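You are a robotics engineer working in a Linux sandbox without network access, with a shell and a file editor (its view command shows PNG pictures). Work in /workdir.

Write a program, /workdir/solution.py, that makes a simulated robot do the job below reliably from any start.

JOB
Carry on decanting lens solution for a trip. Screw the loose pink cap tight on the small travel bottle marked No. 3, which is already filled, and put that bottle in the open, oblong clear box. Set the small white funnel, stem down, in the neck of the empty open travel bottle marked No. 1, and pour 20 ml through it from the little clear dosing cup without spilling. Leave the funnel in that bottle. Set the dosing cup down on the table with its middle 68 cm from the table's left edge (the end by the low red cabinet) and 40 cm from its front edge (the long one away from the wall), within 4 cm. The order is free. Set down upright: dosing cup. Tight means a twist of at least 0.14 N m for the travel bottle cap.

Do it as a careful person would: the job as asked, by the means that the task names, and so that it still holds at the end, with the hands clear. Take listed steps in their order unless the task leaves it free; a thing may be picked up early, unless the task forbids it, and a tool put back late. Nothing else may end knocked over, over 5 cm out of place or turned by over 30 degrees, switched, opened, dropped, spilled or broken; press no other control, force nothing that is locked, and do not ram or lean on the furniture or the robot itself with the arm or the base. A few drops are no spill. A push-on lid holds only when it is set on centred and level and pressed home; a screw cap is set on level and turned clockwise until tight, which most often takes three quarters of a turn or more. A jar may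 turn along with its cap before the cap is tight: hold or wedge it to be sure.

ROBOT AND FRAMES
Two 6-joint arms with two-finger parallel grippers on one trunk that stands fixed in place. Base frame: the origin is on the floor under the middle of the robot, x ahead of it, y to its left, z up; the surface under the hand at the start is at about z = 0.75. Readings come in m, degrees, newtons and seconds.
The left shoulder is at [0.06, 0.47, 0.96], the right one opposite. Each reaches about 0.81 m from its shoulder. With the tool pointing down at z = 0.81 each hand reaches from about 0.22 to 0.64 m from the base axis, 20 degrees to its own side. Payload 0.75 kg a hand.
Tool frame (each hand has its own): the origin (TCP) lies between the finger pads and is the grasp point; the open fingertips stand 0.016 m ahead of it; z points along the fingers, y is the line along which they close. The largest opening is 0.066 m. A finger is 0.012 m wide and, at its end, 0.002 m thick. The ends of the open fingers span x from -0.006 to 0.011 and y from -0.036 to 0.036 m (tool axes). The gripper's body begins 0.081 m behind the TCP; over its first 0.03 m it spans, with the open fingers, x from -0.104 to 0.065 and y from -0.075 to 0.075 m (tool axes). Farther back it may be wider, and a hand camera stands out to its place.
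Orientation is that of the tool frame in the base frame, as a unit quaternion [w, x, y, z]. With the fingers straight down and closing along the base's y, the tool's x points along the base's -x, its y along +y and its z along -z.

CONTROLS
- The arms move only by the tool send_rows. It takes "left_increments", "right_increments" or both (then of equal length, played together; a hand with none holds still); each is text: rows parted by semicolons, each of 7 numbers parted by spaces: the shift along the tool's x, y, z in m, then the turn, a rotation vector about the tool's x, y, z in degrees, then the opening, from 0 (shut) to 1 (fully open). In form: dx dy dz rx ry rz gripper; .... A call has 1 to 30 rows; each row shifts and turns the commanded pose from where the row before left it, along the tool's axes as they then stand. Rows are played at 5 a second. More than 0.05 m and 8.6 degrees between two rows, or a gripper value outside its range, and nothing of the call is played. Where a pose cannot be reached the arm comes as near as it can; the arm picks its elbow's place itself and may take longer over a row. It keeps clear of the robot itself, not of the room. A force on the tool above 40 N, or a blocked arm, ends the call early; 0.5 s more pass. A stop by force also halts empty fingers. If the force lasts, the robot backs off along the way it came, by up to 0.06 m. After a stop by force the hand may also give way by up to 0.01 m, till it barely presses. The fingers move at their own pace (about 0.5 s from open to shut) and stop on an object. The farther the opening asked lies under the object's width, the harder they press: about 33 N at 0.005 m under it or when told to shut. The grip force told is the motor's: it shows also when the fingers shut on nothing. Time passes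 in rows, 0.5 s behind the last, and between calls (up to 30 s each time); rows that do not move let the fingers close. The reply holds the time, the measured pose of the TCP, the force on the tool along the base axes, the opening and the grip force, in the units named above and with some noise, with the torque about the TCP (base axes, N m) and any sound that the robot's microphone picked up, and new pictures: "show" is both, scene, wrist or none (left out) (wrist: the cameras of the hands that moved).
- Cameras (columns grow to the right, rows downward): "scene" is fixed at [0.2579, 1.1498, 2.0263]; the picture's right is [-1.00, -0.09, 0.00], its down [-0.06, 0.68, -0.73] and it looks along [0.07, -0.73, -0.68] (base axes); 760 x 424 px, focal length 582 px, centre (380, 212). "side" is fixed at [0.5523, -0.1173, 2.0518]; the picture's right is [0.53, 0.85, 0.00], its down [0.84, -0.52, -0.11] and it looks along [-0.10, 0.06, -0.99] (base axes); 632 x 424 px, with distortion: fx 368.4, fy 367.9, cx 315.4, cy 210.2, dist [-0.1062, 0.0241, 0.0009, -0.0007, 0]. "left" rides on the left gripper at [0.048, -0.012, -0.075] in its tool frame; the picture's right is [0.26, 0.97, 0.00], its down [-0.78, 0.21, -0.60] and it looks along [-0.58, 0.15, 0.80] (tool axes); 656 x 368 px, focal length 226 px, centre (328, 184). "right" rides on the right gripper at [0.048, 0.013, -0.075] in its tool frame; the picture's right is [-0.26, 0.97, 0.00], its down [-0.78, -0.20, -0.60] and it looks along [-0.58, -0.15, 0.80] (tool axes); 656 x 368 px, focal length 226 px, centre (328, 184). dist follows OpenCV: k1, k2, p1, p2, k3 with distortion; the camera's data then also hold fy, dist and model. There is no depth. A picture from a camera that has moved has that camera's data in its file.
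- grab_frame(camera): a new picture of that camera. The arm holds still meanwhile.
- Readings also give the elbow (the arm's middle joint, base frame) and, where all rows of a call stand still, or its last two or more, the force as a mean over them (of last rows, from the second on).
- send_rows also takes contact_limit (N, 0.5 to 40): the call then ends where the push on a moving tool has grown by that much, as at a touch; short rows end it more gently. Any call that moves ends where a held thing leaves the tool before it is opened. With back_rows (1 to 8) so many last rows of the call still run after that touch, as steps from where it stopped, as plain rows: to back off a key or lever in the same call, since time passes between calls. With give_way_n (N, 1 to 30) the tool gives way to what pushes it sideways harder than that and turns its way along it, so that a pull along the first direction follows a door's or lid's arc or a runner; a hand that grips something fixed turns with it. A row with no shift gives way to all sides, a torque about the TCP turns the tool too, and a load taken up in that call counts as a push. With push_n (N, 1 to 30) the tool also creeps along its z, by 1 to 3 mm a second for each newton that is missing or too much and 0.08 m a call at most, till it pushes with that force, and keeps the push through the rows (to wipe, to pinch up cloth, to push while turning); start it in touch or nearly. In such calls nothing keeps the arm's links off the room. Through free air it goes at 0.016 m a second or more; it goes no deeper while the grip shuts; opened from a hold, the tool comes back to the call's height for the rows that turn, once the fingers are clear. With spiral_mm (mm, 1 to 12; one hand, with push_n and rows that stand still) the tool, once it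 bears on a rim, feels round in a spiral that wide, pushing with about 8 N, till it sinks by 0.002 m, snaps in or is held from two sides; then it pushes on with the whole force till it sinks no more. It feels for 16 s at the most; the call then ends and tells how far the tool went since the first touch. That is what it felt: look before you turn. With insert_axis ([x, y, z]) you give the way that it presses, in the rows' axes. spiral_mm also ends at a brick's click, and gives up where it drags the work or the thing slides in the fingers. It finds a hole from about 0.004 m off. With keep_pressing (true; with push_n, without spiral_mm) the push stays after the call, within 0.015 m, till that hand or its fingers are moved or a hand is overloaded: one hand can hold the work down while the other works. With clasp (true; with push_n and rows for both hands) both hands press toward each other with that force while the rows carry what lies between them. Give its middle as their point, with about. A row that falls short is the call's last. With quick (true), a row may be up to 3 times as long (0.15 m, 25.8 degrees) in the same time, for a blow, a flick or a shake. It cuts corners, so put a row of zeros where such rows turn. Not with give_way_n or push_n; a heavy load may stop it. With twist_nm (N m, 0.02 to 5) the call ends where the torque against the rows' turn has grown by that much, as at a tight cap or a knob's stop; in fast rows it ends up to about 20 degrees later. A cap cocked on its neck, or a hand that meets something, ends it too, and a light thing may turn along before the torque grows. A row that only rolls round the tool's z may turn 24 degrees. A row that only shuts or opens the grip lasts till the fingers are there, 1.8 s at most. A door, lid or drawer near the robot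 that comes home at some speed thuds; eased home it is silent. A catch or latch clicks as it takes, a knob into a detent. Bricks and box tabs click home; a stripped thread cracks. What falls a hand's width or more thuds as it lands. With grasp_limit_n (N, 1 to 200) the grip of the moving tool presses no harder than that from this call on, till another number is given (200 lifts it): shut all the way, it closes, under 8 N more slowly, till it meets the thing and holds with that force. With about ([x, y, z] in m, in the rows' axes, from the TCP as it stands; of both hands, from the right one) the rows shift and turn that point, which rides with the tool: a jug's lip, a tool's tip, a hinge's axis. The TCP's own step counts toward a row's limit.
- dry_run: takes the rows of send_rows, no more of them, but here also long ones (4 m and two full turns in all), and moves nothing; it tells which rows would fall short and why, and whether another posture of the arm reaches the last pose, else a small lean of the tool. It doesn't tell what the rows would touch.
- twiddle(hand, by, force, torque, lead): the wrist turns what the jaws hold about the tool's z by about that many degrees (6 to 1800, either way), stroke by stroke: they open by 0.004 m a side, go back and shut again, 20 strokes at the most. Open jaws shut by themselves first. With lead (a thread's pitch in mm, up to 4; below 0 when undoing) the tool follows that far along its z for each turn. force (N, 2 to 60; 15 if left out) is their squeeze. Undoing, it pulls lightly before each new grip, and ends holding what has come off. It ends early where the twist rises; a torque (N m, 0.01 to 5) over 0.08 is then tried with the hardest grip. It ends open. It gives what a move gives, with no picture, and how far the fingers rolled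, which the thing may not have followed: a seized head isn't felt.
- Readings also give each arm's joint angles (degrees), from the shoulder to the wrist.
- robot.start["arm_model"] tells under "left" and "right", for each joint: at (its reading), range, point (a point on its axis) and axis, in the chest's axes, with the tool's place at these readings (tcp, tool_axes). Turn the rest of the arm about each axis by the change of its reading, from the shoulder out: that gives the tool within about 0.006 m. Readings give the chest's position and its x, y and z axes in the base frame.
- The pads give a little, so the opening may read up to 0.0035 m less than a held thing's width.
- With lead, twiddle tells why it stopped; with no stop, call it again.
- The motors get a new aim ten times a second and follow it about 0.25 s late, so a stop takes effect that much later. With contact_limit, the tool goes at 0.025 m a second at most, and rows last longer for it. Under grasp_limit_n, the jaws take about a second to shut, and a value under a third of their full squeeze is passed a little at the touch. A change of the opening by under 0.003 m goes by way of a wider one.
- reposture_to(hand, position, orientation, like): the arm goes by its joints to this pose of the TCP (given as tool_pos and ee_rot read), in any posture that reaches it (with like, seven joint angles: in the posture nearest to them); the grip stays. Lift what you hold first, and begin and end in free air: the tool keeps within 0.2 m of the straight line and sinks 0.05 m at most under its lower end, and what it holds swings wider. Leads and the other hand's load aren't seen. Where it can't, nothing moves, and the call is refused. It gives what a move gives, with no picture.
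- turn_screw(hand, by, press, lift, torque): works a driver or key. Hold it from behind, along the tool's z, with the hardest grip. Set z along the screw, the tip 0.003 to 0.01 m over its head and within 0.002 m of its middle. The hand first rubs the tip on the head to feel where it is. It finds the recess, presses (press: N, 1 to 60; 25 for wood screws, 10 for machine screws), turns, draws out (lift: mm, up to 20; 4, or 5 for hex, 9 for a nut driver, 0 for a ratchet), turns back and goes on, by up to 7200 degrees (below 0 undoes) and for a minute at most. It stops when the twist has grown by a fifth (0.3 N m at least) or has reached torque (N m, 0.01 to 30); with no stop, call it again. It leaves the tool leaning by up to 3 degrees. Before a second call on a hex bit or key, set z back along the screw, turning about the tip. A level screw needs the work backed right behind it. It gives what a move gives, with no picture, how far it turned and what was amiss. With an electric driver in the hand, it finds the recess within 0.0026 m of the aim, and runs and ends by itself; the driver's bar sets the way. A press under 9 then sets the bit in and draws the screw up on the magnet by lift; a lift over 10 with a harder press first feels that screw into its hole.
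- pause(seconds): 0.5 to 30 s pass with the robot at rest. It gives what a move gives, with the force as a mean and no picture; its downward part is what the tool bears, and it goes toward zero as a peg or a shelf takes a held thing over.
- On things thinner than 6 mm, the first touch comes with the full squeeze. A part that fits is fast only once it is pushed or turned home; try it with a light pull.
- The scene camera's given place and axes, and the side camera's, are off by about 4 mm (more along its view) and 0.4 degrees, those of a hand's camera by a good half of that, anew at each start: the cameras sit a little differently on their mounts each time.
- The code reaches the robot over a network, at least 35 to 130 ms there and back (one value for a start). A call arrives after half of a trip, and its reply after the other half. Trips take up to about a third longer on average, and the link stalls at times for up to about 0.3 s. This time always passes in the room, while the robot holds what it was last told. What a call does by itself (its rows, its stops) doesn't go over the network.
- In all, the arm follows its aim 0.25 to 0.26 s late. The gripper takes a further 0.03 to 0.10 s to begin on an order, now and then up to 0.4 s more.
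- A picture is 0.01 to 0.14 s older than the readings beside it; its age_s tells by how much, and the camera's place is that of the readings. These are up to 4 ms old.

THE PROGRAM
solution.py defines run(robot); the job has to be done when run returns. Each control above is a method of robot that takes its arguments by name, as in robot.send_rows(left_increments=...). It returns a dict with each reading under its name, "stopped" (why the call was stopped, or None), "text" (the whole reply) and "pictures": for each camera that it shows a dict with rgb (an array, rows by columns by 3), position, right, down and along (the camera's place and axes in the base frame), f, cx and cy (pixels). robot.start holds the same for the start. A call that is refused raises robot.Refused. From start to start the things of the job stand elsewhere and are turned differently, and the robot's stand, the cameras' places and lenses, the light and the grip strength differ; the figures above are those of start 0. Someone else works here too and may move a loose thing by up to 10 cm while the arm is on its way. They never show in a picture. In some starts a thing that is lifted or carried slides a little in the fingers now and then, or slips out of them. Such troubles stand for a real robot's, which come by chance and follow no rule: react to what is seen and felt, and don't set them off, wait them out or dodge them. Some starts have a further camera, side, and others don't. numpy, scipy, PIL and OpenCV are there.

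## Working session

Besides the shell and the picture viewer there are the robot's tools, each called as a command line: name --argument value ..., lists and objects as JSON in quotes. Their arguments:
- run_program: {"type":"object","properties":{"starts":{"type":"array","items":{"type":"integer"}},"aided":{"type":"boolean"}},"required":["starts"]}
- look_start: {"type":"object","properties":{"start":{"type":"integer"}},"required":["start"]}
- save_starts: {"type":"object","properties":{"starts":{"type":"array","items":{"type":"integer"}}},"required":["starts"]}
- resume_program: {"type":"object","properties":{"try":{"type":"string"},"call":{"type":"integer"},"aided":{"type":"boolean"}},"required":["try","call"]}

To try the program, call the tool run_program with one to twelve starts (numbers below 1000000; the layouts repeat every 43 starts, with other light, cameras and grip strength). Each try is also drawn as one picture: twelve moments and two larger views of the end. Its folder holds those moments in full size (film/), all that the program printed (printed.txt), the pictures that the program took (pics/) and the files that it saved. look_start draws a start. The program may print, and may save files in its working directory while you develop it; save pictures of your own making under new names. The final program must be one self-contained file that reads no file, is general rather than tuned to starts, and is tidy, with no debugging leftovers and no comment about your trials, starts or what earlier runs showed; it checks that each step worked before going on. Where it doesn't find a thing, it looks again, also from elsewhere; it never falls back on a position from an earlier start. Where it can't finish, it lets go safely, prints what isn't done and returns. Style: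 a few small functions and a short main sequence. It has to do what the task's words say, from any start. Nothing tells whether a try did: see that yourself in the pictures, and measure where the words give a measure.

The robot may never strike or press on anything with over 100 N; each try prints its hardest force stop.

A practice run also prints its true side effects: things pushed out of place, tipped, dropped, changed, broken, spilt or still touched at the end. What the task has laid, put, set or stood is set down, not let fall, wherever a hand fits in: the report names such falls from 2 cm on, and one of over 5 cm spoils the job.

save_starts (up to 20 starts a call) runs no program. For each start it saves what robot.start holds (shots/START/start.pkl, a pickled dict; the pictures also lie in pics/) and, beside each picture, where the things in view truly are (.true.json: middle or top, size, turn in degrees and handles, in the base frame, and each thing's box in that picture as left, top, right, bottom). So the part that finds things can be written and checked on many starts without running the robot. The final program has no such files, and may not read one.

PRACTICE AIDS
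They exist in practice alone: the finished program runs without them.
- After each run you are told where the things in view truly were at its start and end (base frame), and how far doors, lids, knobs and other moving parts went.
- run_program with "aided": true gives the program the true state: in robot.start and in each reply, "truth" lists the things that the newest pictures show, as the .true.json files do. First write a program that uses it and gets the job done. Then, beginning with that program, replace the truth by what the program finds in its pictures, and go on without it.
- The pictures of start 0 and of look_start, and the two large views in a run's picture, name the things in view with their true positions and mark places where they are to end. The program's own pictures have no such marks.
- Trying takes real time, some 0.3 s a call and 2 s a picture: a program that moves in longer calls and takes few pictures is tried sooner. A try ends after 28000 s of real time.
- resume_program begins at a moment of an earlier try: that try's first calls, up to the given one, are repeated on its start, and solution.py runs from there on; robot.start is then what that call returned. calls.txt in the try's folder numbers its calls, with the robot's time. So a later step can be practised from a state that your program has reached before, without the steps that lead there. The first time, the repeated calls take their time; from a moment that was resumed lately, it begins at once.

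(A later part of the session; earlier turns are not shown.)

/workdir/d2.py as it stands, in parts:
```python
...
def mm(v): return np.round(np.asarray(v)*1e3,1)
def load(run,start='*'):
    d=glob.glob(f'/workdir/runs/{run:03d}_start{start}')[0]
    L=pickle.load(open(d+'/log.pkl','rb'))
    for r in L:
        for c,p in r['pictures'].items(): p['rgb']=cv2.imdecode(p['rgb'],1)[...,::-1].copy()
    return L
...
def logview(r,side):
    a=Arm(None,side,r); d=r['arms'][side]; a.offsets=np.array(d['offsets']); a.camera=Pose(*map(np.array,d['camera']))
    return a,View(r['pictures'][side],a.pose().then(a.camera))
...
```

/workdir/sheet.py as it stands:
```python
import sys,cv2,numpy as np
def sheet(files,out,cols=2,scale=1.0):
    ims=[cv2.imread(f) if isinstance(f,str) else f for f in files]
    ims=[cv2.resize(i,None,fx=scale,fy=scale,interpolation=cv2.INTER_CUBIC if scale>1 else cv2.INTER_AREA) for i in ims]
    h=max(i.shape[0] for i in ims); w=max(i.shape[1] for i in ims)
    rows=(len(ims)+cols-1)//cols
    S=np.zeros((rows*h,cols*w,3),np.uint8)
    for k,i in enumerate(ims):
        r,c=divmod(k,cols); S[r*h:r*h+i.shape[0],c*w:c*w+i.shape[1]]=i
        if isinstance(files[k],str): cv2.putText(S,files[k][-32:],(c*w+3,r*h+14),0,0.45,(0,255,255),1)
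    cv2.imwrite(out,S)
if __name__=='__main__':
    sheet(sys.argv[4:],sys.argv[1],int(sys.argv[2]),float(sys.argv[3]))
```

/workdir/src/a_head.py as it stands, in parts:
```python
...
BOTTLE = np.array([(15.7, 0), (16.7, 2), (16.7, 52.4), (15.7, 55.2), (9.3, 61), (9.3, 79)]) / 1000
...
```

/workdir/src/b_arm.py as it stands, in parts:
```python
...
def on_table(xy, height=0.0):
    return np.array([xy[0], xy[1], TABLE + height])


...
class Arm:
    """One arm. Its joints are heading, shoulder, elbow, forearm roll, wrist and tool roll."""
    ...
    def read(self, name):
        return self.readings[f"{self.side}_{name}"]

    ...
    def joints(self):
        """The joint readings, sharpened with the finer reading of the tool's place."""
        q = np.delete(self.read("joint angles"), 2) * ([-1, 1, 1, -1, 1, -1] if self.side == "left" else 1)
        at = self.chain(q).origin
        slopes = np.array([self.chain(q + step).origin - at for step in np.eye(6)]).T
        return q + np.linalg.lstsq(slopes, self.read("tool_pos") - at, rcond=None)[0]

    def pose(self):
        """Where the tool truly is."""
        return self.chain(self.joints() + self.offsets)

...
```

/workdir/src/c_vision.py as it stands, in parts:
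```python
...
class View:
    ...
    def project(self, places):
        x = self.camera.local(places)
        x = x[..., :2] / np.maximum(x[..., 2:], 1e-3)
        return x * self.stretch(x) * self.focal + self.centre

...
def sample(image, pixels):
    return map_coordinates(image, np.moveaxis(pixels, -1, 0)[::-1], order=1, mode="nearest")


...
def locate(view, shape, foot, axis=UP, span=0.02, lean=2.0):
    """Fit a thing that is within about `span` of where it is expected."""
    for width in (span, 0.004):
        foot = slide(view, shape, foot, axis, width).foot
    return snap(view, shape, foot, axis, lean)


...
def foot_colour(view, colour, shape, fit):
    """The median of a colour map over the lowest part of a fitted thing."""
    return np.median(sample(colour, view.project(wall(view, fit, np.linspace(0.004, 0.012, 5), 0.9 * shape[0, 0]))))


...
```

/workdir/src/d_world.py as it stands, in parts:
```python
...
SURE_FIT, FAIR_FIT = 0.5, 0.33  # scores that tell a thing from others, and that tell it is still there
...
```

```bash
cd /workdir && ls runs | tail -30 && cat exp/hooks.py | head -120 && for s in 18 19 20 21 24 25 29 30; do echo "== $s"; grep -iE "dose|twist|Trouble|goal|park" runs/056_start$s/dev.txt | cut -c1-170 | head -8; done
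```

```text
044_start9
045_start17
046_start16
047_start4
048_start9
049_start17
050_start4
051_start17
052_start4
053_start16
054_start4
055_start16
056_start18
056_start19
056_start20
056_start21
056_start22
056_start24
056_start25
056_start26
056_start27
056_start28
056_start29
056_start30
057_start26
058_start26
059_start26
060_start26
061_start26
062_start26
KEY={'the pink cap':'cap','bottle No. 3':'b3','bottle No. 1':'b1','the funnel':'funnel','the dosing cup':'cup','the capped bottle':'b3','the bottle with the funnel':'b1'}
NOTES=[]
def note(*a): NOTES.append(f"[{len(LOG)-1} t{STATE.get('t',0):.0f}] "+' '.join(str(x) for x in a)); open('dev.txt','w').write('\n'.join(NOTES)+'\n')
def true_named(name,near):
    L=[t for t in STATE.get('list',[]) if t['name']==name and 'centre' in t]
    return min(L,key=lambda t:apart(t['centre'],near)) if L else None
def true_of(thing,near): return true_named(NAMES[KEY[thing.name]][0],near)
def im(v): return np.round(mm(v)).astype(int)
_sees=World.sees
def sees(s,arm,thing,view,**k):
    old=thing.foot; STATE['scores']=[]; ok=_sees(s,arm,thing,view,**k); t=true_of(thing,thing.foot)
    if STATE.get('step')!='take_stock': note('  sees',arm.side[0],KEY[thing.name],ok,STATE['scores'],'moved',mm(thing.foot-old),'err',t and (im(thing.foot-t['centre'])[:2],t['tilt']))
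    return ok
World.sees=sees
_sees_box=sees_box
def sees_box(w,arm,place):
    ok=_sees_box(w,arm,place); t=true_named('travel box',place)
    note('  box',arm.side[0],ok,ok and t and (im(w.box[:2]-t['centre'][:2]),round((w.box[2]-t['yaw'])%180))); return ok
_is_filled=is_filled
def is_filled(view,fit):
    note('  filled?',round(float(foot_colour(view,view.grey,BOTTLE,fit)),2)); return _is_filled(view,fit)
_read_dose=read_dose
def read_dose(w,arm):
    d=_read_dose(w,arm); note('  dose %.1f'%d); return d
_tip_cup=tip_cup
def tip_cup(arm,mouth,most):
    note('tip_cup %.0f'%most); _tip_cup(arm,mouth,most)
def capturn(arm):
    L=[[t for t in STATE.get('list',[]) if t['name']==n and 'centre' in t and apart(t['centre'],arm.pose().origin)<0.03] for n in ('travel bottle cap','travel bottle')]
    return 'rel %.0f'%((L[0][0]['yaw']-L[1][0]['yaw'])%360) if all(L) else ''
_check_load=check_load
def check_load(arm):
    old=arm.load; STATE['scores']=[]; n=len(STATE.get('fits',[]))
    try: return _check_load(arm)
    finally:
        new=arm.load or old; t=true_of(old.thing,arm.pose().origin); del STATE.get('fits',[])[n:]
        if arm.load: keep_fit(STATE['view'],new.thing.shape,Fit(arm.load_foot(),arm.pose().axes@new.up,max(STATE['scores'],default=0)))
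        mid=new.foot+new.thing.height/2*new.up
        note('  load',arm.side[0],KEY[old.thing.name],max(STATE['scores'],default=0),'foot',mm(new.foot),'up',np.round(np.degrees(np.cross(new.up,arm.up)),1),'gap',arm.read('finger_gap'),'true tilt',t and t['tilt'],'err',t and im(arm.pose().place(mid)-t['centre']),'z',im(arm.pose().place(new.foot)[2]-TABLE),capturn(arm))
_view=Arm.view
def view_(s): STATE['view']=_view(s); return STATE['view']
Arm.view=view_
LOGAIM=[]
_nudge=Arm.nudge
def nudge(s,t):
    LOGAIM.append(s.load_foot()-STATE['goal']); _nudge(s,t)
Arm.nudge=nudge
_home=Arm.home_in
def home_in(s,foot):
    STATE['goal']=foot; n=len(LOG); _home(s,foot); note('  home',len(LOG)-n,'calls, miss',mm(s.load_foot()-foot),'aimed',mm(LOGAIM[-1]))
Arm.home_in=home_in
def traced(name,show=lambda *a,**k:''):
    f=globals()[name]
    def g(*a,**k):
        note(name,show(*a,**k))
        if show.__code__.co_argcount==0: STATE['step']=name
        try: return f(*a,**k)
        except Trouble as e:
            if not getattr(e,'told',0): e.told=1; note('TROUBLE',e)
            raise
    g.__name__=name; globals()[name]=g
for n in ('take_stock','screw_cap_on','tighten_cap','pack_bottle','free_cup','seat_funnel','pour','park_cup','regroup'): traced(n)
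traced('pick',lambda w,g,t:(KEY[t.name],g.arm.side,round(angle(g.up,-UP)),g.roll))
traced('set_down',lambda w,a,f,*r:(a.side,im(f).tolist()))
traced('find_missing',lambda w:[KEY[x.name] for x in w.missing()])
_call=Arm.call
def call(s,control,**a):
    r=_call(s,control,**a)
    if r['stopped'] or 'short' in r['text'] or 'push_n' in a or 'twist_nm' in a or 'hear' in r['text'] or 'sound' in r['text']:
        note('  call',s.side[0],[l[:110] for l in r['text'].split('\n') if 'short' in l or not l.startswith(('left','right','t:','chest'))][:3],'tcp',im(s.pose().origin),'q5',round(s.joints()[5]),'F',s.read('wrist_force'),'M',s.read('moment'),'gaps',r['left_finger_gap'],r['right_finger_gap'])
    return r
Arm.call=call
traced('pick_fallen',lambda w,t:(im(t.foot).tolist(),np.round(t.axis,2)))
traced('fetch_by_stem',lambda w,t:'')
traced('close_in',lambda w,g,t,*a:(g.arm.side,np.round(g.up,2),g.roll and round(g.roll)))
== 18
[382 t700]   dose 0.0
[398 t753]   dose 22.2
[398 t753] park_cup 
== 19
[261 t564]   dose 0.0
[274 t614]   dose 20.3
[290 t668]   dose 20.8
[290 t668] park_cup 
== 20
[281 t590]   dose 0.0
[295 t644]   dose 21.7
[295 t644] park_cup 
== 21
[177 t438] TROUBLE the funnel is not where it should be
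[485 t910]   dose 0.0
[498 t960]   dose 21.4
[498 t960] park_cup 
== 24
[303 t643]   dose 0.0
[316 t693]   dose 21.7
[316 t693] park_cup 
== 25
[471 t780]   dose 0.0
[484 t831]   dose 20.1
[498 t883]   dose 20.8
[498 t883] park_cup 
== 29
[256 t546]   dose 0.0
[269 t598]   dose 21.0
[269 t598] park_cup 
== 30
[478 t815] TROUBLE the funnel's stem does not find the neck
[648 t1036]   dose 0.0
[661 t1087]   dose 21.4
[661 t1087] park_cup 
```

```bash
cd /workdir && cat tplan.py | head -90; timeout 100 python3 tplan.py 2>&1 | cut -c1-200 | tail -40
```

```text
exec(open("d2.py").read())
import time
A=pickle.load(open('layouts.pkl','rb')); L0=load(18,0)[0]
class R: start=L0
def world(P):
    w=World(R)
    for t,k in zip(w.things,('cap','b3','b1','funnel','cup')): t.stand(P[k])
    w.box=np.r_[P['box'],P['yaw']]; w.corner=P['cap']+[-.165,.26]; w.bare=(GRID[...,0]<P['cap'][0]+0.38)&(GRID[...,1]>P['cap'][1]-0.68)&(GRID[...,1]<P['cap'][1]+0.25)
    for a in w.arms: a.aim[5]=0
    return w
def name(g): return '%s%.0f%s'%(g.arm.side[0],angle(g.up,-UP),'' if not g.roll else '/%d'%g.roll)
OUT=[]
def pick(world,grip,thing):
    OUT.append(thing.name.split()[-1][:3]+':'+name(grip)); grip.arm.load=Load(thing,-thing.waist*grip.up,grip.up); grip.arm.at=thing.foot; thing.foot=None; grip.arm.roll=grip.roll
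def set_down(world,arm,foot):
    OUT.append('->%.0f'%(100*apart(arm.at,foot))); arm.load.thing.stand(foot); arm.load=None
World.sees=lambda *a,**k:True; check_box=lambda w:None
Arm.view=lambda a:None
Arm.pose=lambda a:Pose(a.at,np.eye(3))
class Done(Exception): pass
_take=take
def take(*a):
    w.arm=_take(*a); raise Done
def upto(step):
  for w.least_bend in (50,44,38,32):
    try: return step(w)
    except Done: OUT.append('|'); return w.arm
    except NoRoom: OUT.append('RELAX')
  raise Trouble('none')
def plan(w):
    arm=upto(screw_cap_on); w.join(w.cap,w.full,w.capped); w.capped.foot=None; arm.load=Load(w.capped,0.083*UP,-UP); arm.at=np.array([.33,.12,1]); arm.roll=0
    arm=upto(pack_bottle); arm.load=None; w.things.remove(w.capped)
    upto(free_cup); arm=upto(seat_funnel); arm.load=None; w.join(w.funnel,w.empty,w.funnelled)
    b=w.funnelled; arm=upto(pour); arm.at=b.foot; rooms=[]
    for roll in (0,21,45,70,80):
        rooms.append(w.room(arm,arm.posture(b.at(b.height),*tipped(arm.load,roll)),0.035))
    OUT.append('room %.0f'%(1e3*min(rooms))); upto(park_cup)
if __name__=='__main__':
  for s,P in A.items():
    OUT.clear(); t0=time.time(); w=world(P)
    try: plan(w)
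    except Trouble as e: OUT.append('TROUBLE '+str(e))
    print(s,' '.join(OUT),'%.0fs'%(time.time()-t0))
Traceback (most recent call last):
  File "/workdir/tplan.py", line 41, in <module>
    try: plan(w)
         ~~~~^^^
  File "/workdir/tplan.py", line 32, in plan
    arm=upto(pack_bottle); arm.load=None; w.things.remove(w.capped)
  File "/workdir/tplan.py", line 26, in upto
    try: return step(w)
                ~~~~^^^
  File "<string>", line 1278, in pack_bottle
  File "/workdir/tplan.py", line 23, in take
    w.arm=_take(*a); raise Done
          ~~~~~^^^^
  File "<string>", line 1195, in take
  File "<string>", line 1135, in shift
  File "<string>", line 1121, in put_aside
  File "<string>", line 826, in look_at
  File "<string>", line 700, in use
  File "<string>", line 333, in park
  File "<string>", line 292, in rise
  File "/workdir/tplan.py", line 19, in <lambda>
    Arm.pose=lambda a:Pose(a.at,np.eye(3))
                           ^^^^
AttributeError: 'Arm' object has no attribute 'at'
```

```bash
cd /workdir && cat d2.py | head -40 && sed -i 's/^World.sees=lambda \*a,\*\*k:True; check_box=lambda w:None/World.sees=lambda *a,**k:True; check_box=lambda w:None; look_at=lambda *a,**k:None/' tplan.py && timeout 200 python3 tplan.py 2>&1 | cut -c1-160 | tail -45
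```

```text
import pickle,glob,json,sys
exec(''.join(open(p).read()+'\n' for p in sorted(glob.glob('/workdir/src/*.py'))))
from sheet import sheet
np.set_printoptions(precision=4,suppress=True,linewidth=170)
def mm(v): return np.round(np.asarray(v)*1e3,1)
def load(run,start='*'):
    d=glob.glob(f'/workdir/runs/{run:03d}_start{start}')[0]
    L=pickle.load(open(d+'/log.pkl','rb'))
    for r in L:
        for c,p in r['pictures'].items(): p['rgb']=cv2.imdecode(p['rgb'],1)[...,::-1].copy()
    return L
def shot(s):
    st=pickle.load(open(f'/workdir/shots/{s}/start.pkl','rb'))
    T={}
    for c in st['pictures']:
        for t in json.load(open(f'/workdir/shots/{s}/pics/000_{c}.true.json'))['things']:
            T[(t['name'],tuple(t.get('centre',t.get('top'))))]=t
    return st,list(T.values())
def logview(r,side):
    a=Arm(None,side,r); d=r['arms'][side]; a.offsets=np.array(d['offsets']); a.camera=Pose(*map(np.array,d['camera']))
    return a,View(r['pictures'][side],a.pose().then(a.camera))
def zoom(view,centre,r,size=500):
    z=size/(2*r); M=np.array([[z,0,size/2-z*centre[0]],[0,z,size/2-z*centre[1]]])
    return cv2.warpAffine(view.picture['rgb'][...,::-1].copy(),M,(size,size),flags=cv2.INTER_CUBIC),M
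def dots(im,M,px,col):
    for p in px: cv2.circle(im,tuple(np.round(M@[*p,1]).astype(int).tolist()),1,col,-1)
0 cap:l0 | ->25 bot:l50 | fun:l25 | cup:r55 | room 7 | 0s
1 3:l25 ->4 cap:l0 | ->9 bot:r35 | fun:r25 | cup:r55 | room 7 | 0s
2 cap:l0 | ->17 bot:l45 | fun:l25 ->3 fun:r32 | cup:r55 | room 7 | 0s
3 3:l25 ->5 cap:l0 | ->6 bot:r55 | fun:l25/80 | cup:r55 | room 7 | 0s
4 3:l25 ->4 cap:l0 | ->9 bot:l35 | fun:l25 | cup:r50 | room 6 | 0s
5 cap:l0 | ->8 bot:l45 | cup:r25 ->4 fun:r25 | cup:r50 | room 6 | 0s
6 3:l25 ->4 cap:l0 | ->9 bot:l25 | fun:r25 | cup:r55 | room 7 | 0s
7 3:l25 ->2 cap:l0 | ->12 bot:l45 | fun:r25 | cup:r55 | room 7 | 0s
8 cap:l0 | ->17 bot:l50 | fun:l0 ->2 fun:l25 | cup:r55 | room 7 | 0s
9 cap:l0 | ->14 bot:l25 | fun:l25 | cup:r50 | room 6 | 0s
10 3:l25 ->6 cap:l0 | ->19 bot:l50 | fun:l25 ->3 fun:r32 | cup:r55 | room 7 | 1s
11 3:l25 ->3 cap:l0/-40 | ->15 bot:l35 | cup:r35 ->2 fun:l15 ->2 fun:r25 | cup:r55 | room 7 | 1s
12 cap:l0 | ->13 bot:l45 | fun:l0/-40 ->3 fun:r25 | cup:r55 | room 7 | 1s
13 3:r25 ->12 cap:l0 | ->9 bot:r50 | fun:r25/-45 | cup:r55 | room 7 | 0s
14 cap:l0 | ->16 bot:l45 | fun:l0/-40 ->2 fun:l25 | cup:r50 | room 6 | 0s
15 cap:l0 | ->24 bot:l35 | fun:l25 | cup:r55 | room 7 | 0s
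16 cap:l0 | ->12 bot:r55 | fun:r0/80 ->4 fun:r25 | cup:r55 | room 7 | 1s
17 cap:l0 | ->17 bot:l25 | fun:l25 | cup:r50 | room 6 | 0s
18 3:l25 ->3 cap:l0 | ->17 bot:l35 | fun:r18 | cup:r55 | room 7 | 0s
19 cap:l0/-40 | ->9 bot:r50 | fun:r25 | cup:r55 | room 7 | 1s
20 3:l25 ->4 cap:l0 | ->17 bot:l35 | fun:l25 | cup:r50 | room 6 | 0s
21 cap:l0 | ->12 bot:r55 | fun:r25 | cup:r55 | room 7 | 1s
22 cap:l0 | ->13 bot:l45 | fun:l25 | cup:r55 | room 7 | 0s
23 cap:l0 | ->13 bot:l25 | RELAX RELAX cup:r0/40 ->6 fun:r25 | cup:r55 | room 7 | 12s
25 cap:l0 | ->19 bot:l35 | fun:l18 | cup:r55 | room 7 | 0s
26 cap:l0 | ->19 bot:l25 | fun:r25 | cup:r50 | room 6 | 0s
27 cap:l0 | ->10 bot:r55 | fun:r25 | cup:r55 | room 7 | 0s
28 3:l25 ->8 cap:l0 | ->31 bot:l45 | fun:l25 | cup:r55 | room 7 | 0s
29 cap:l0/-40 | ->6 bot:r50 | fun:l25 | cup:r55 | room 7 | 1s
30 3:l25 ->6 cap:l0 | ->9 bot:r45 | fun:l0/-40 ->2 fun:r25/-80 | cup:r55 | room 7 | 1s
31 3:r25 ->14 cap:l0 | ->9 bot:r45 | fun:r25 | cup:r55 | room 7 | 0s
32 cap:l0 | ->12 bot:l25 | fun:l0/120 ->6 fun:l25 | cup:r55 | room 7 | 1s
```

```bash
cd /workdir && echo == 22; cut -c1-190 runs/056_start22/dev.txt | head -30; echo ...; grep -n "TROUBLE" -B4 -A3 runs/056_start22/dev.txt | cut -c1-260 | head -60
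```

```text
== 22
[0 t0] take_stock 
[0 t0] find_missing ['cap', 'b3', 'b1', 'funnel', 'cup']
[22 t37]   box r True (array([-5, -1]), 5)
[28 t63]   filled? 1.0
[68 t164]   box r True (array([-3, -6]), 0)
[75 t180] screw_cap_on 
[75 t180] TROUBLE there is no room for bottle No. 3
[75 t180] regroup 
[79 t188]   sees l cap True [0.81] moved [-0.3 -0.3 -0.2] err (array([ 0, -4]), 0)
[81 t191]   sees l b3 False [0.67] moved [0. 0. 0.] err (array([ 0, -4]), 0)
[85 t202]   sees r b3 False [0.77] moved [0. 0. 0.] err (array([ 0, -4]), 0)
[89 t213]   sees l b1 True [0.69] moved [-0.7  0.   0.4] err (array([ 0, -4]), 0)
[91 t217]   sees l funnel True [0.85] moved [0.1 0.8 0.1] err (array([ 1, -4]), 0)
[95 t227]   sees r cup True [0.87] moved [ 0.6 -0.6 -0.9] err (array([-1, -3]), 0)
[97 t231]   box r True (array([-1, -5]), 0)
[97 t231] find_missing ['b3']
[121 t277] screw_cap_on 
[121 t277] pick ('cap', 'left', 0, 0)
[121 t277] close_in ('left', array([-0.,  0., -1.]), 0)
[125 t288]   sees l cap True [0.84] moved [1.7 0.4 0. ] err (array([ 2, -4]), 0)
[128 t293]   sees l cap True [0.88] moved [ 0.4  0.1 -0.2] err (array([ 2, -4]), 0)
[135 t309]   load l cap 0.44 foot [-0.7 -0.  21.5] up [-0.1  0.2  0. ] gap 0.0249 true tilt 0 err [ 1 -5 -1] z 122 
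[140 t326]   load l cap 0.42 foot [-1.   0.  21.3] up [ 0.1 -0.2 -0. ] gap 0.0249 true tilt 1 err [ 2 -7 -4] z 148 rel 65
[140 t326]   sees l b3 True [0.67] moved [-0.1 -2.6 -0.6] err (array([ 2, -6]), 0)
[142 t329]   load l cap 0.38 foot [-1.   0.1 21.1] up [ 0.  -0.1 -0. ] gap 0.0249 true tilt 1 err [ 0 -6 -3] z 112 rel 65
[142 t329]   sees l b3 True [0.66] moved [-0.6 -0.2  0.1] err (array([ 1, -7]), 0)
[158 t347]   home 16 calls, miss [-1.5  2.  -6.9] aimed [ 0.3 -1.1  4.7]
[159 t349]   call l [] tcp [276 -30 833] q5 -160 F [0.9, -5.2, 11.3] M [0.43, 0.29, 0.1] gaps 0.0249 0.0659
[160 t354]   call l [] tcp [279 -29 831] q5 154 F [3.0, -6.9, 12.6] M [0.5, 0.26, 0.15] gaps 0.0249 0.0659
[164 t360] tighten_cap 
...
3-[22 t37]   box r True (array([-5, -1]), 5)
4-[28 t63]   filled? 1.0
5-[68 t164]   box r True (array([-3, -6]), 0)
6-[75 t180] screw_cap_on 
7:[75 t180] TROUBLE there is no room for bottle No. 3
8-[75 t180] regroup 
9-[79 t188]   sees l cap True [0.81] moved [-0.3 -0.3 -0.2] err (array([ 0, -4]), 0)
10-[81 t191]   sees l b3 False [0.67] moved [0. 0. 0.] err (array([ 0, -4]), 0)
--
71-[291 t639]   sees l cup True [0.72] moved [-0.3  0.5 -1.3] err (array([ 0, -2]), 0)
72-[294 t645]   sees l cup True [0.5] moved [-0.1 -1.2 -0.4] err (array([ 0, -4]), 0)
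73-[303 t665]   load l cup 0.47 foot [16.5  0.3 20.5] up [-0.   0.2  0. ] gap 0.0337 true tilt 1 err [ 1 -6 -4] z 110 
74-[305 t672]   call l ["left hand out of reach, approached as far as the arm can: row 24 (row 24: the arm can't take that pose from th"] tcp [390 158 911] q5 2 F [11.3, -11.7, -3.1] M [0.32, 0.31, 0.05] gaps 0.0337 0.0644
75:[305 t672] TROUBLE the left arm was held up: out of reach
76-[305 t672] regroup 
77-[310 t678]   load l cup 0.43 foot [16.   0.4 20.6] up [ 0.  -0.1 -0. ] gap 0.0337 true tilt 1 err [ 1 -6  0] z 125 
78-[310 t678]   sees l b1 True [0.5] moved [-1.7  0.3 -1.5] err (array([ 1, -6]), 0)
--
93-[346 t819] tip_cup 86
94-[364 t893]   load l cup 0.36 foot [11.1  0.7 15.7] up [ 0.1 -0.1 -0.1] gap 0.0318 true tilt 5 err [ 3 -6  0] z 125 
95-[364 t893]   sees l b1 True [0.61] moved [ 0.4  1.1 -0.1] err (array([ 1, -4]), 0)
96-[364 t893]   dose 14.9
97:[364 t893] TROUBLE only 15 ml can be seen in the bottle
98-[364 t893] regroup 
99-[367 t898]   load l cup 0.48 foot [12.   0.9 15.8] up [ 0.1 -0.5 -0.1] gap 0.0318 true tilt 4 err [ 2 -7  0] z 127 
100-[367 t898]   sees l b1 True [0.5] moved [-0.6  0.2 -1.2] err (array([ 0, -4]), 0)
--
115-[407 t1040] tip_cup 86
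116-[427 t1116]   load l cup 0.35 foot [ 9.3  1.  13.3] up [ 0. -0. -0.] gap 0.0309 true tilt 4 err [ 3 -6  0] z 130 
117-[427 t1116]   sees l b1 True [0.63] moved [-0.6 -0.  -0.5] err (array([ 0, -4]), 0)
118-[427 t1116]   dose 16.1
119:[427 t1116] TROUBLE only 16 ml can be seen in the bottle
120-[427 t1116] regroup 
121-[430 t1121]   load l cup 0.43 foot [ 9.5  1.  13.1] up [-0.  -0.2  0. ] gap 0.0309 true tilt 4 err [ 4 -7  0] z 132 
122-[430 t1121]   sees l b1 True [0.49] moved [-1.1  0.8 -1.2] err (array([-1, -4]), 0)
--
129-[448 t1166] pick ('cup', 'left', 45, None)
130-[448 t1166] close_in ('left', array([-0.71,  0.  , -0.71]), None)
131-[450 t1170]   sees l cup True [0.67] moved [-0.  -0.6  0.5] err (array([ 0, -1]), 0)
132-[453 t1176]   sees l cup False [0.07] moved [0. 0. 0.] err (array([19, 48]), 0)
133:[453 t1176] TROUBLE the dosing cup is not where it should be
134-[453 t1176] park_cup 
135-[453 t1176] pick ('cup', 'right', 35, None)
136-[453 t1176] close_in ('right', array([-0.57,  0.  , -0.82]), None)
137-[459 t1191]   sees r cup False [0.07] moved [0. 0. 0.] err (array([19, 48]), 0)
138:[459 t1191] TROUBLE the dosing cup is not where it should be
139-[459 t1191] regroup 
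140-[465 t1203]   sees l b1 True [0.64] moved [3.  0.5 1.9] err (array([ 2, -3]), 0)
141-[469 t1213]   sees r cup False [0.07] moved [0. 0. 0.] err (array([19, 48]), 0)
```

```bash
cd /workdir && echo == 28; cut -c1-230 runs/056_start28/dev.txt | head -48
```

```text
== 28
[0 t0] take_stock 
[0 t0] find_missing ['cap', 'b3', 'b1', 'funnel', 'cup']
[24 t43]   box l True (array([  5, -14]), 4)
[36 t83]   filled? 1.0
[73 t182]   box l True (array([-2,  5]), 0)
[81 t201] screw_cap_on 
[81 t201] pick ('b3', 'left', 25, None)
[81 t201] close_in ('left', array([-0.42,  0.  , -0.91]), None)
[83 t204]   sees l b3 True [0.67] moved [-0.7  0.6 -0.4] err (array([-6,  5]), 0)
[86 t208]   sees l b3 True [0.64] moved [-0.6 -0.3 -0.1] err (array([-6,  5]), 0)
[97 t227]   load l b3 0.43 foot [16.5 -0.  42.2] up [ 0.   1.2 -0. ] gap 0.0326 true tilt 0 err [-6  5  0] z 119 
[97 t227] set_down ('left', [565, 325, 750])
[100 t234]   load l b3 0.52 foot [16.1  0.  42.7] up [ 0.1  0.9 -0.1] gap 0.0326 true tilt 1 err [-7  4 -1] z 23 
[106 t243]   sees l b3 True [0.69] moved [-0.3  1.6 -0.2] err (array([-7,  5]), 0)
[106 t243] pick ('cap', 'left', 0, 0)
[106 t243] close_in ('left', array([-0.,  0., -1.]), 0)
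[109 t249]   sees l cap True [0.87] moved [ 0.8  0.2 -0.5] err (array([-4,  2]), 0)
[112 t254]   sees l cap True [0.89] moved [-1.1  0.3 -0.4] err (array([-5,  3]), 0)
[119 t270]   load l cap 0.52 foot [ 0.1  0.1 21.6] up [-0.3 -0.2  0. ] gap 0.025 true tilt 0 err [-5  4 -1] z 121 
[124 t289]   load l cap 0.43 foot [-0.1  0.1 21.8] up [-0.2 -0.1  0. ] gap 0.025 true tilt 1 err [-6  5 -2] z 149 rel 291
[124 t289]   sees l b3 True [0.36] moved [-0.4 -0.1 -0.5] err (array([-8,  4]), 0)
[126 t292]   load l cap 0.36 foot [-0.2  0.2 21.8] up [-0. -0. -0.] gap 0.025 true tilt 0 err [-6  5 -2] z 113 rel 291
[126 t292]   sees l b3 True [0.35] moved [ 2.7 -1.4 -1.3] err (array([-5,  3]), 0)
[168 t335]   home 42 calls, miss [0.9 0.2 0.3] aimed [0.9 0.1 1.3]
[169 t337]   call l [] tcp [569 325 849] q5 -160 F [-4.0, 1.9, 8.9] M [-0.03, -0.16, -0.01] gaps 0.025 0.066
[173 t343] TROUBLE the cap did not take hold of the bottle
[173 t343] regroup 
[177 t349]   load l cap 0.48 foot [-0.5  0.2 22.1] up [-0.1 -0.1 -0. ] gap 0.025 true tilt 1 err [-7  5 -2] z 124 
[177 t349]   sees l b3 False [0.3] moved [0. 0. 0.] err (array([-4,  3]), 0)
[177 t349]   sees r b3 False [] moved [0. 0. 0.] err (array([-4,  3]), 0)
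[181 t361]   sees r b1 True [0.78] moved [-0.3  1.2  0.1] err (array([-3,  2]), 0)
[186 t374]   load l cap 0.4 foot [-0.5  0.3 22.1] up [-0. -0. -0.] gap 0.025 true tilt 1 err [-6  5 -1] z 124 
[186 t374]   sees l funnel True [0.8] moved [-2.3  1.   0.1] err (array([-7,  4]), 0)
[191 t388]   sees r cup True [0.86] moved [-0.1  1.1  0.1] err (array([1, 6]), 0)
[191 t388]   box l False False
[193 t393]   box r True (array([-4,  7]), 1)
[193 t393] find_missing ['b3']
[199 t404]   load l cap 0.4 foot [-0.6  0.3 22. ] up [-0.1 -0.   0. ] gap 0.025 true tilt 1 err [-7  5 -3] z 277 
[201 t409]   load l cap 0.4 foot [-0.6  0.3 22. ] up [-0.1 -0.   0. ] gap 0.025 true tilt 1 err [-6  5 -1] z 275 
[214 t442]   load l cap 0.48 foot [-0.8  0.3 22.1] up [ 0. -0. -0.] gap 0.025 true tilt 1 err [-8  4 -2] z 124 
[217 t445]   load l cap 0.45 foot [-0.8  0.3 22.1] up [ 0.  -0.1 -0. ] gap 0.025 true tilt 1 err [-8  5 -2] z 119 
[220 t449]   load l cap 0.46 foot [-0.9  0.3 22.2] up [ 0.  -0.1 -0. ] gap 0.0247 true tilt 1 err [-7  5 -3] z 124 
[223 t452]   load l cap 0.46 foot [-0.9  0.3 22.2] up [ 0.  -0.1 -0. ] gap 0.025 true tilt 1 err [-8  5 -3] z 124 
[229 t465]   load l cap 0.44 foot [-0.8  0.2 22. ] up [-0.1 -0.   0. ] gap 0.025 true tilt 1 err [-7  5 -2] z 276 
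[242 t496]   load l cap 0.44 foot [-0.9  0.2 22.1] up [ 0. -0. -0.] gap 0.025 true tilt 1 err [-7  5 -3] z 123 
[245 t500]   load l cap 0.44 foot [-1.   0.3 22.2] up [ 0.1 -0.  -0. ] gap 0.0247 true tilt 1 err [-7  5 -2] z 126 
[248 t503]   load l cap 0.45 foot [-1.   0.3 22.2] up [ 0.  -0.1 -0. ] gap 0.025 true tilt 1 err [-8  5 -2] z 124 
[251 t506]   load l cap 0.45 foot [-1.   0.3 22.2] up [-0.1 -0.   0. ] gap 0.025 true tilt 2 err [-8  5 -3] z 123 
```

```bash
cd /workdir && cat > t63.py <<'EOF'
exec(open("d2.py").read())
L=load(56,28)
ims=[]
for i in (106,124,126,177):
    r=L[i]; print(i,list(r['pictures']))
    if 'left' in r['pictures']: ims.append(r['pictures']['left']['rgb'][...,::-1])
cv2.imwrite('v.png',np.vstack([np.hstack(ims[:2]),np.hstack(ims[2:4])]))
for i in range(126,170):
    r=L[i]; a=Arm(None,'left',dict(r,pictures=L[0]['pictures'])); d=r['arms']['left']; a.offsets=np.array(d['offsets'])
    print(i,mm(a.pose().origin),np.round(a.joints(),2),r['left_wrist_force'])
EOF
python3 t63.py | head -60
```

```text
106 ['left']
124 ['left']
126 ['left']
177 ['left']
126 [566.1 325.8 884.9] [ -15.25   38.9    64.46   -2.98   74.75 -159.8 ] [2.1, -0.5, 5.0]
127 [566.4 325.2 866.5] [ -15.29   40.49   65.26   -2.99   72.76 -159.8 ] [3.3, -1.5, 5.4]
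128 [568.  324.6 861.9] [ -15.3    40.95   65.32   -3.     71.94 -159.8 ] [-3.8, 0.8, 3.3]
129 [568.1 324.3 859. ] [ -15.32   41.24   65.37   -3.01   71.69 -159.8 ] [-4.7, 1.1, 4.1]
130 [568.9 324.1 856. ] [ -15.32   41.59   65.33   -3.01   71.33 -159.8 ] [-2.1, 0.2, 4.4]
131 [568.9 324.2 855.7] [ -15.31   41.6    65.36   -3.     71.3  -159.8 ] [-2.9, 0.2, 4.4]
132 [568.8 324.3 855.5] [ -15.3    41.62   65.37   -3.     71.3  -159.8 ] [-3.2, -0.2, 3.4]
133 [569.4 325.1 854.2] [ -15.21   41.64   65.58   -3.     70.89 -159.8 ] [5.6, -2.1, 4.8]
134 [568.6 325.3 853.9] [ -15.21   41.63   65.67   -3.     70.99 -159.8 ] [-13.7, 3.0, 1.6]
135 [568.4 325.4 853.8] [ -15.2    41.65   65.66   -3.     71.07 -159.8 ] [-13.5, 3.8, 0.7]
136 [568.5 325.5 853.7] [ -15.19   41.68   65.61   -3.     71.1  -159.8 ] [-1.2, -0.6, 3.2]
137 [568.5 325.5 853.6] [ -15.19   41.68   65.63   -3.     71.08 -159.8 ] [-13.5, 3.6, 2.2]
138 [568.7 325.4 851.8] [ -15.2    41.94   65.51   -3.     71.04 -159.8 ] [-23.9, 6.8, -0.7]
139 [568.9 325.3 851.9] [ -15.2    41.96   65.45   -3.     71.06 -159.8 ] [-7.1, 2.4, 1.6]
140 [568.9 325.2 851.8] [ -15.21   41.98   65.44   -3.     71.05 -159.8 ] [-7.4, 2.1, 1.6]
141 [568.8 324.7 851.7] [ -15.27   41.97   65.48   -2.99   70.99 -159.8 ] [4.9, -1.0, 3.4]
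142 [568.7 324.7 851.4] [ -15.27   41.99   65.49   -2.99   70.98 -159.8 ] [4.5, -0.9, 2.9]
143 [568.6 324.7 850.7] [ -15.27   42.01   65.6    -2.99   70.84 -159.8 ] [11.3, -2.9, 3.4]
144 [568.5 324.8 850.4] [ -15.27   42.03   65.62   -2.99   70.85 -159.8 ] [5.5, -1.2, 2.0]
145 [567.2 325.  849.4] [ -15.28   42.01   65.85   -2.99   70.89 -159.8 ] [17.2, -4.9, 5.2]
146 [567.1 325.  849.4] [ -15.28   42.     65.89   -2.99   70.88 -159.8 ] [2.8, -1.1, 2.5]
147 [567.1 325.  849.5] [ -15.28   41.98   65.89   -2.99   70.88 -159.8 ] [2.2, -1.1, 2.4]
148 [567.1 325.  849.6] [ -15.28   41.97   65.89   -2.99   70.89 -159.8 ] [-9.8, 2.3, -0.6]
149 [567.3 325.  849.7] [ -15.28   41.98   65.86   -2.99   70.86 -159.8 ] [-9.4, 3.3, -0.7]
150 [567.4 325.  849.8] [ -15.28   41.97   65.85   -2.99   70.86 -159.8 ] [-8.5, 2.1, 0.8]
151 [567.5 325.7 849.8] [ -15.2    41.96   65.86   -3.     70.87 -159.8 ] [-13.6, 3.0, -0.6]
152 [569.8 325.3 849.8] [ -15.18   42.01   65.78   -2.99   70.31 -159.8 ] [1.9, -1.1, 2.6]
153 [569.3 325.4 849.9] [ -15.18   42.02   65.75   -2.99   70.48 -159.8 ] [-5.0, 1.3, -0.3]
154 [569.3 325.4 849.8] [ -15.18   42.03   65.75   -2.99   70.48 -159.8 ] [13.7, -3.9, 3.4]
155 [567.2 325.8 849.6] [ -15.2    42.06   65.71   -3.     71.13 -159.8 ] [-7.3, 2.2, -0.1]
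156 [567.5 325.5 849.8] [ -15.22   42.02   65.76   -3.01   70.98 -159.8 ] [3.4, -0.4, 2.6]
157 [567.5 325.3 849.8] [ -15.24   42.03   65.75   -3.01   70.98 -159.8 ] [-4.4, 1.7, 1.0]
158 [567.5 325.  849.9] [ -15.27   42.02   65.74   -2.99   70.97 -159.8 ] [-7.1, 3.2, 1.8]
159 [567.6 325.  849.7] [ -15.27   42.05   65.73   -2.99   70.94 -159.8 ] [-6.4, 2.9, 0.3]
160 [567.7 324.9 849.8] [ -15.28   42.02   65.75   -2.99   70.88 -159.8 ] [-11.4, 2.2, 0.3]
161 [567.8 324.8 849.8] [ -15.29   42.03   65.74   -2.99   70.86 -159.8 ] [-9.6, 3.4, 0.5]
162 [568.  324.8 849.9] [ -15.28   42.06   65.68   -2.99   70.89 -159.8 ] [-11.5, 2.6, 0.8]
163 [568.1 324.7 849.9] [ -15.29   42.06   65.66   -3.     70.87 -159.8 ] [-10.0, 3.0, 1.1]
164 [568.2 324.6 850. ] [ -15.29   42.06   65.65   -3.     70.86 -159.8 ] [-3.5, 0.2, 0.2]
165 [568.2 324.6 850. ] [ -15.29   42.06   65.65   -3.     70.86 -159.8 ] [-2.7, -0.4, 0.9]
166 [568.3 324.7 850. ] [ -15.28   42.07   65.64   -2.99   70.85 -159.8 ] [-2.3, 0.0, 1.0]
167 [568.6 325.3 850.2] [ -15.21   42.05   65.62   -3.     70.84 -159.7 ] [-3.1, 0.0, 1.5]
168 [568.6 325.4 849.2] [ -15.2    42.15   65.65   -3.     70.76 -159.7 ] [-10.4, 2.5, 7.4]
169 [568.6 325.4 849.1] [ -15.2    42.16   65.65   -3.     70.76 -159.7 ] [-4.0, 1.9, 8.9]
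```

View /workdir/v.png

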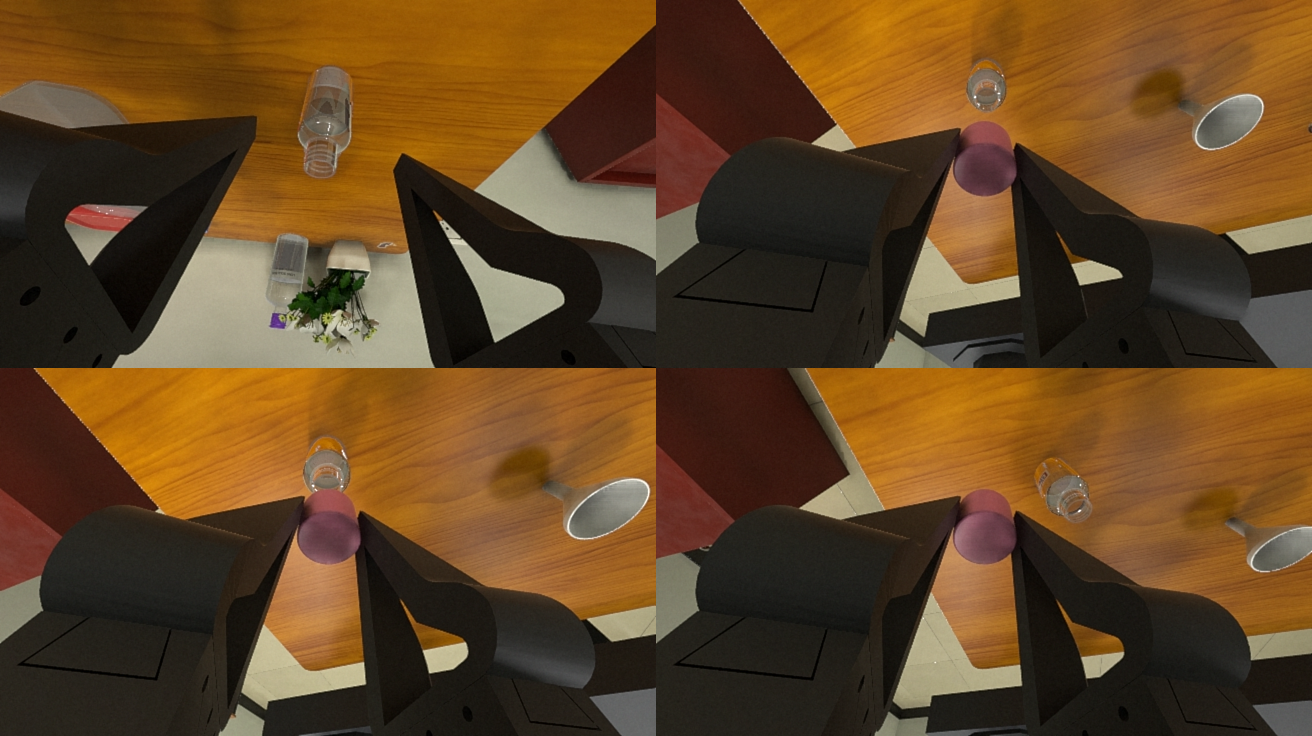

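```bash
cd /workdir && cat t56.py; cat exp/devwrap.py | head -50; cat exp/common.py | head -50
```

```text
from d2 import *
import re,os
out=[]
for p in sorted(glob.glob('runs/0[235]*_start*/dev.txt')):
    run=int(p[5:8]); s=int(p.split('start')[1].split('/')[0]); txt=open(p).read()
    m=re.search(r'\[(\d+) t\d+\] (free_cup|TROUBLE the bottle is not in)',txt)
    if run not in (29,38,56) or not m or 'pack_bottle' not in txt: continue
    L=pickle.load(open(p.replace('dev.txt','log.pkl'),'rb')); c=int(m[1])
    ks=[k for k in range(c-8,c+1) if L[k]['pictures']][-2:] if run==56 else [c]
    for k in ks:
        r=L[k]; side=list(r['pictures'])[0]; q=r['pictures'][side]; q['rgb']=cv2.imdecode(q['rgb'],1)[...,::-1].copy(); a,v=logview(r,side)
        f=L[k-1]['world']['feet']['capped'][0]
        if f is None: continue
        f=np.array(f); col=lambda P:np.array([np.median(sample(q['rgb'][...,i].astype(float),v.project(P))) for i in range(3)])
        fit=Fit(f,UP,1); cs=col(wall(v,fit,np.linspace(.069,.079,4),0.0125).reshape(-1,3)); ct=col(f+0.085*UP+np.random.uniform(-1,1,(30,3))*[.005,.005,0])
        out.append('%d %s side %s b/g %.2f b/r %.2f g/r %.2f top b/g %.2f b/r %.2f g/r %.2f'%(s,'near' if k==ks[0] else 'far ',cs.astype(int),cs[2]/cs[1],cs[2]/cs[0],cs[1]/cs[0],ct[2]/ct[1],ct[2]/ct[0],ct[1]/ct[0]))
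print('\n'.join(out))

# ================= development only
import pickle, traceback, time
np.set_printoptions(precision=4, suppress=True, linewidth=170)
LOG=[]; STATE={'truth':{}, 'n':0}
class Logged:
    def __init__(s, robot):
        s._r=robot; s.start=robot.start; s.Refused=robot.Refused; s._keep('start',{},robot.start)
    def _keep(s,name,args,rep):
        d={k:v for k,v in rep.items() if k!='pictures'}; d['call']=name; d['args']=args
        d['pictures']={c:{k:(v if k!='rgb' else cv2.imencode('.png',v[...,::-1])[1]) for k,v in p.items()} for c,p in (rep.get('pictures') or {}).items()}
        w=STATE.get('world')
        if w: d['arms']={a.side:dict(offsets=a.offsets.tolist(),camera=[a.camera.origin.tolist(),a.camera.axes.tolist()],aim=a.aim.tolist(),opening=a.opening) for a in w.arms}
        LOG.append(d)
        if 't' in rep: STATE['t']=rep['t']
        if rep.get('truth'): STATE['list']=rep['truth']
    def __getattr__(s,name):
        def f(**a):
            if STATE.get('world') and STATE.get('step')!='take_stock': LOG[-1]['world']=snapshot(STATE['world'])
            rep=getattr(s._r,name)(**a); s._keep(name,a,rep); return rep
        return f
def say(*a): print(f"[{len(LOG)-1} t{STATE.get('t',0):.0f}]",*a)
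def mm(v): return np.round(np.asarray(v)*1e3,1)
def truth(name,i=0,lst=None):
    L=[t for t in (lst or STATE['list']) if t['name']==name]
    return L[i] if len(L)>i else None
def status(arm,tag=''):
    p=arm.pose()
    say(tag,arm.side[0],'tcp',mm(p.origin),'lag',np.round(arm.aim-arm.joints(),1),'q',np.round(arm.joints(),0),'F',arm.read('wrist_force'),'M',arm.read('moment'),'gap',arm.read('finger_gap'),arm.read('finger_force'),arm.readings['stopped'] or '')
_locate=locate
def keep_fit(view,shape,fit):
    px=outline(view,shape,fit.foot,fit.axis)[1]; c=px.mean(0); r=int(max(40,0.75*np.ptp(px,axis=0).max())); z=300/(2*r)
    M=np.array([[z,0,150-z*c[0]],[0,z,150-z*c[1]]])
    im=cv2.warpAffine(view.picture['rgb'][...,::-1].copy(),M,(300,300),flags=cv2.INTER_CUBIC)
    for p in px: cv2.circle(im,tuple(np.round(M@[*p,1]).astype(int).tolist()),1,(0,255,0),-1)
    cv2.putText(im,f"c{len(LOG)-1} s{fit.score:.2f}",(3,14),0,0.5,(255,255,255),1)
    STATE.setdefault('fits',[]).append(im)
def locate(view,shape,foot,*a,**k):
    fit=_locate(view,shape,foot,*a,**k)
    STATE.setdefault('scores',[]).append(round(float(fit.score),2))
    if STATE.get('step')!='take_stock': keep_fit(view,shape,fit)
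    return fit
def snapshot(w):
    marks={}
    def mk(m): return None if m is None else marks.setdefault(id(m),(len(marks),m.guess.tolist(),m.xy.tolist()))[0]
    names=('cap','full','empty','funnel','cup','capped','funnelled'); nm={id(getattr(w,n)):n for n in names}
    return dict(things=[nm[id(t)] for t in w.things],feet={n:(None if getattr(w,n).foot is None else getattr(w,n).foot.tolist(),mk(getattr(w,n).mark)) for n in names},
      box=None if w.box is None else w.box.tolist(),corner=None if w.corner is None else w.corner.tolist(),bare=None if w.bare is None else cv2.imencode('.png',w.bare.astype(np.uint8))[1].tobytes(),
      sightings=[(s.arm.side,s.joints.tolist(),mk(s.mark),s.seen[0].tolist(),float(s.seen[1])) for s in w.sightings],marks=sorted(marks.values()),
      arms={a.side:dict(offsets=a.offsets.tolist(),camera=[a.camera.origin.tolist(),a.camera.axes.tolist()],aim=a.aim.tolist(),opening=a.opening,gap=a.gap,up=a.up.tolist(),roll=None if a.roll is None else float(a.roll),synced=a.synced,
NAMES=dict(cap=('travel bottle cap',0),b3=('travel bottle',0),b1=('travel bottle',1),funnel=('small funnel',0),cup=('dosing cup',0),box=('travel box',0))
def st(arm,tag,*names):
    ts=[truth(*NAMES[n]) for n in names]
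    say(tag,arm.side[0],'tcp',mm(arm.pose().origin),'q',np.round(arm.joints()),'F',arm.read('wrist_force'),'M',arm.read('moment'),'gap',arm.read('finger_gap'),arm.read('finger_force'),[t and (t['centre'],t['yaw'],t['tilt']) for t in ts])
```

```bash
cd /workdir && cat > t64.py <<'EOF'
from d2 import *
import re,os
# foot greyness of both bottles in take_stock hand views
rows=[]
for p in sorted(glob.glob('runs/056_start*/dev.txt'))+sorted(glob.glob('runs/038_start*/dev.txt')):
    s=int(p.split('start')[1].split('/')[0]); txt=open(p).read()
    c=int(re.search(r'\[(\d+) t\d+\] screw_cap_on',txt)[1])
    L=pickle.load(open(p.replace('dev.txt','log.pkl'),'rb'))
    T=[t for t in L[0]['truth'] if t['name']=='travel bottle' and 'centre' in t]
    if len(T)<2: print(s,'only',len(T)); continue
    vals=[[],[]]
    for k in range(1,c):
        r=L[k]
        for side in ('left','right'):
            if side in r['pictures']:
                r['arms']=L[c]['arms']; q=r['pictures'][side]; q['rgb']=cv2.imdecode(q['rgb'],1)[...,::-1].copy(); a,v=logview(r,side)
                for i,t in enumerate(T[:2]):
                    f=on_table(t['centre'])
                    if np.linalg.norm(f-v.camera.origin)>0.27 or not sample(v.free,v.project([f]))[0]: continue
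                    fit=locate(v,BOTTLE,f,span=0.025)
                    if fit.score>SURE_FIT: vals[i].append(round(float(foot_colour(v,v.grey,BOTTLE,fit)),1))
    print(s,vals)
EOF
timeout 560 python3 t64.py 2>&1 | cut -c1-200 | head -40
```

```text
18 [[1.0, 1.0, 1.0], [-1.0, -1.0, -1.0]]
19 [[1.0, 1.0, 1.0], [-1.0, -0.1, -0.4, -1.0]]
20 [[1.0, 1.0, 1.0], [-0.8, -1.0, -1.0, -1.0]]
21 [[1.0, 1.0], [-1.0, -1.0, -1.0, -1.0, -1.0]]
22 [[1.0, 1.0, 1.0, 1.0, 1.0, 1.0, 1.0], []]
24 [[1.0, 1.0], [-0.8, -0.6, 1.0, -1.0]]
25 [[1.0, 1.0], [-1.0, -1.0, -1.0]]
26 [[1.0, 1.0], [-1.0, -1.0, -1.0]]
27 [[1.0, 1.0, 1.0, -0.8, 1.0], [-1.0, -1.0, -1.0]]
28 [[1.0, 1.0], [-1.0, -1.0, -1.0]]
29 [[1.0, 1.0, 1.0], [-0.5, -1.0, -1.0, -1.0, -1.0, -1.0]]
30 [[1.0, 1.0, 1.0], [-1.0, -1.0, -1.0]]
1 [[1.0, 1.0, 1.0, 1.0], [0.0, -1.0, -1.0, -1.0]]
10 [[1.0, 1.0], [-1.0, -1.0, -0.0, -1.0]]
11 [[1.0, 1.0], [-1.0, -1.0, -1.0, -1.0]]
12 [[1.0, 1.0], [-1.0, -1.0, -1.0, -1.0]]
14 [[1.0, 1.0], [-1.0, -1.0, -1.0, -1.0, -1.0]]
15 [[1.0, 1.0, 1.0, 1.0], [-1.0, -1.0, -1.0, -1.0, -1.0]]
17 [[1.0, 1.0], [-0.9, -1.0, -1.0]]
4 [[1.0, 1.0, 1.0, 1.0], [-1.0, -1.0, -1.0]]
5 [[1.0, 1.0, 1.0, 1.0, 1.0, 1.0, 1.0], [-1.0, -1.0, -0.6, -1.0]]
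6 [[1.0, 1.0, 1.0], [-1.0, -1.0, -1.0]]
7 [[1.0, 1.0, 1.0], [-1.0, -1.0, -1.0, -1.0, -1.0]]
9 [[1.0, -0.7, 1.0], [-1.0, -1.0, -1.0, -1.0]]
```

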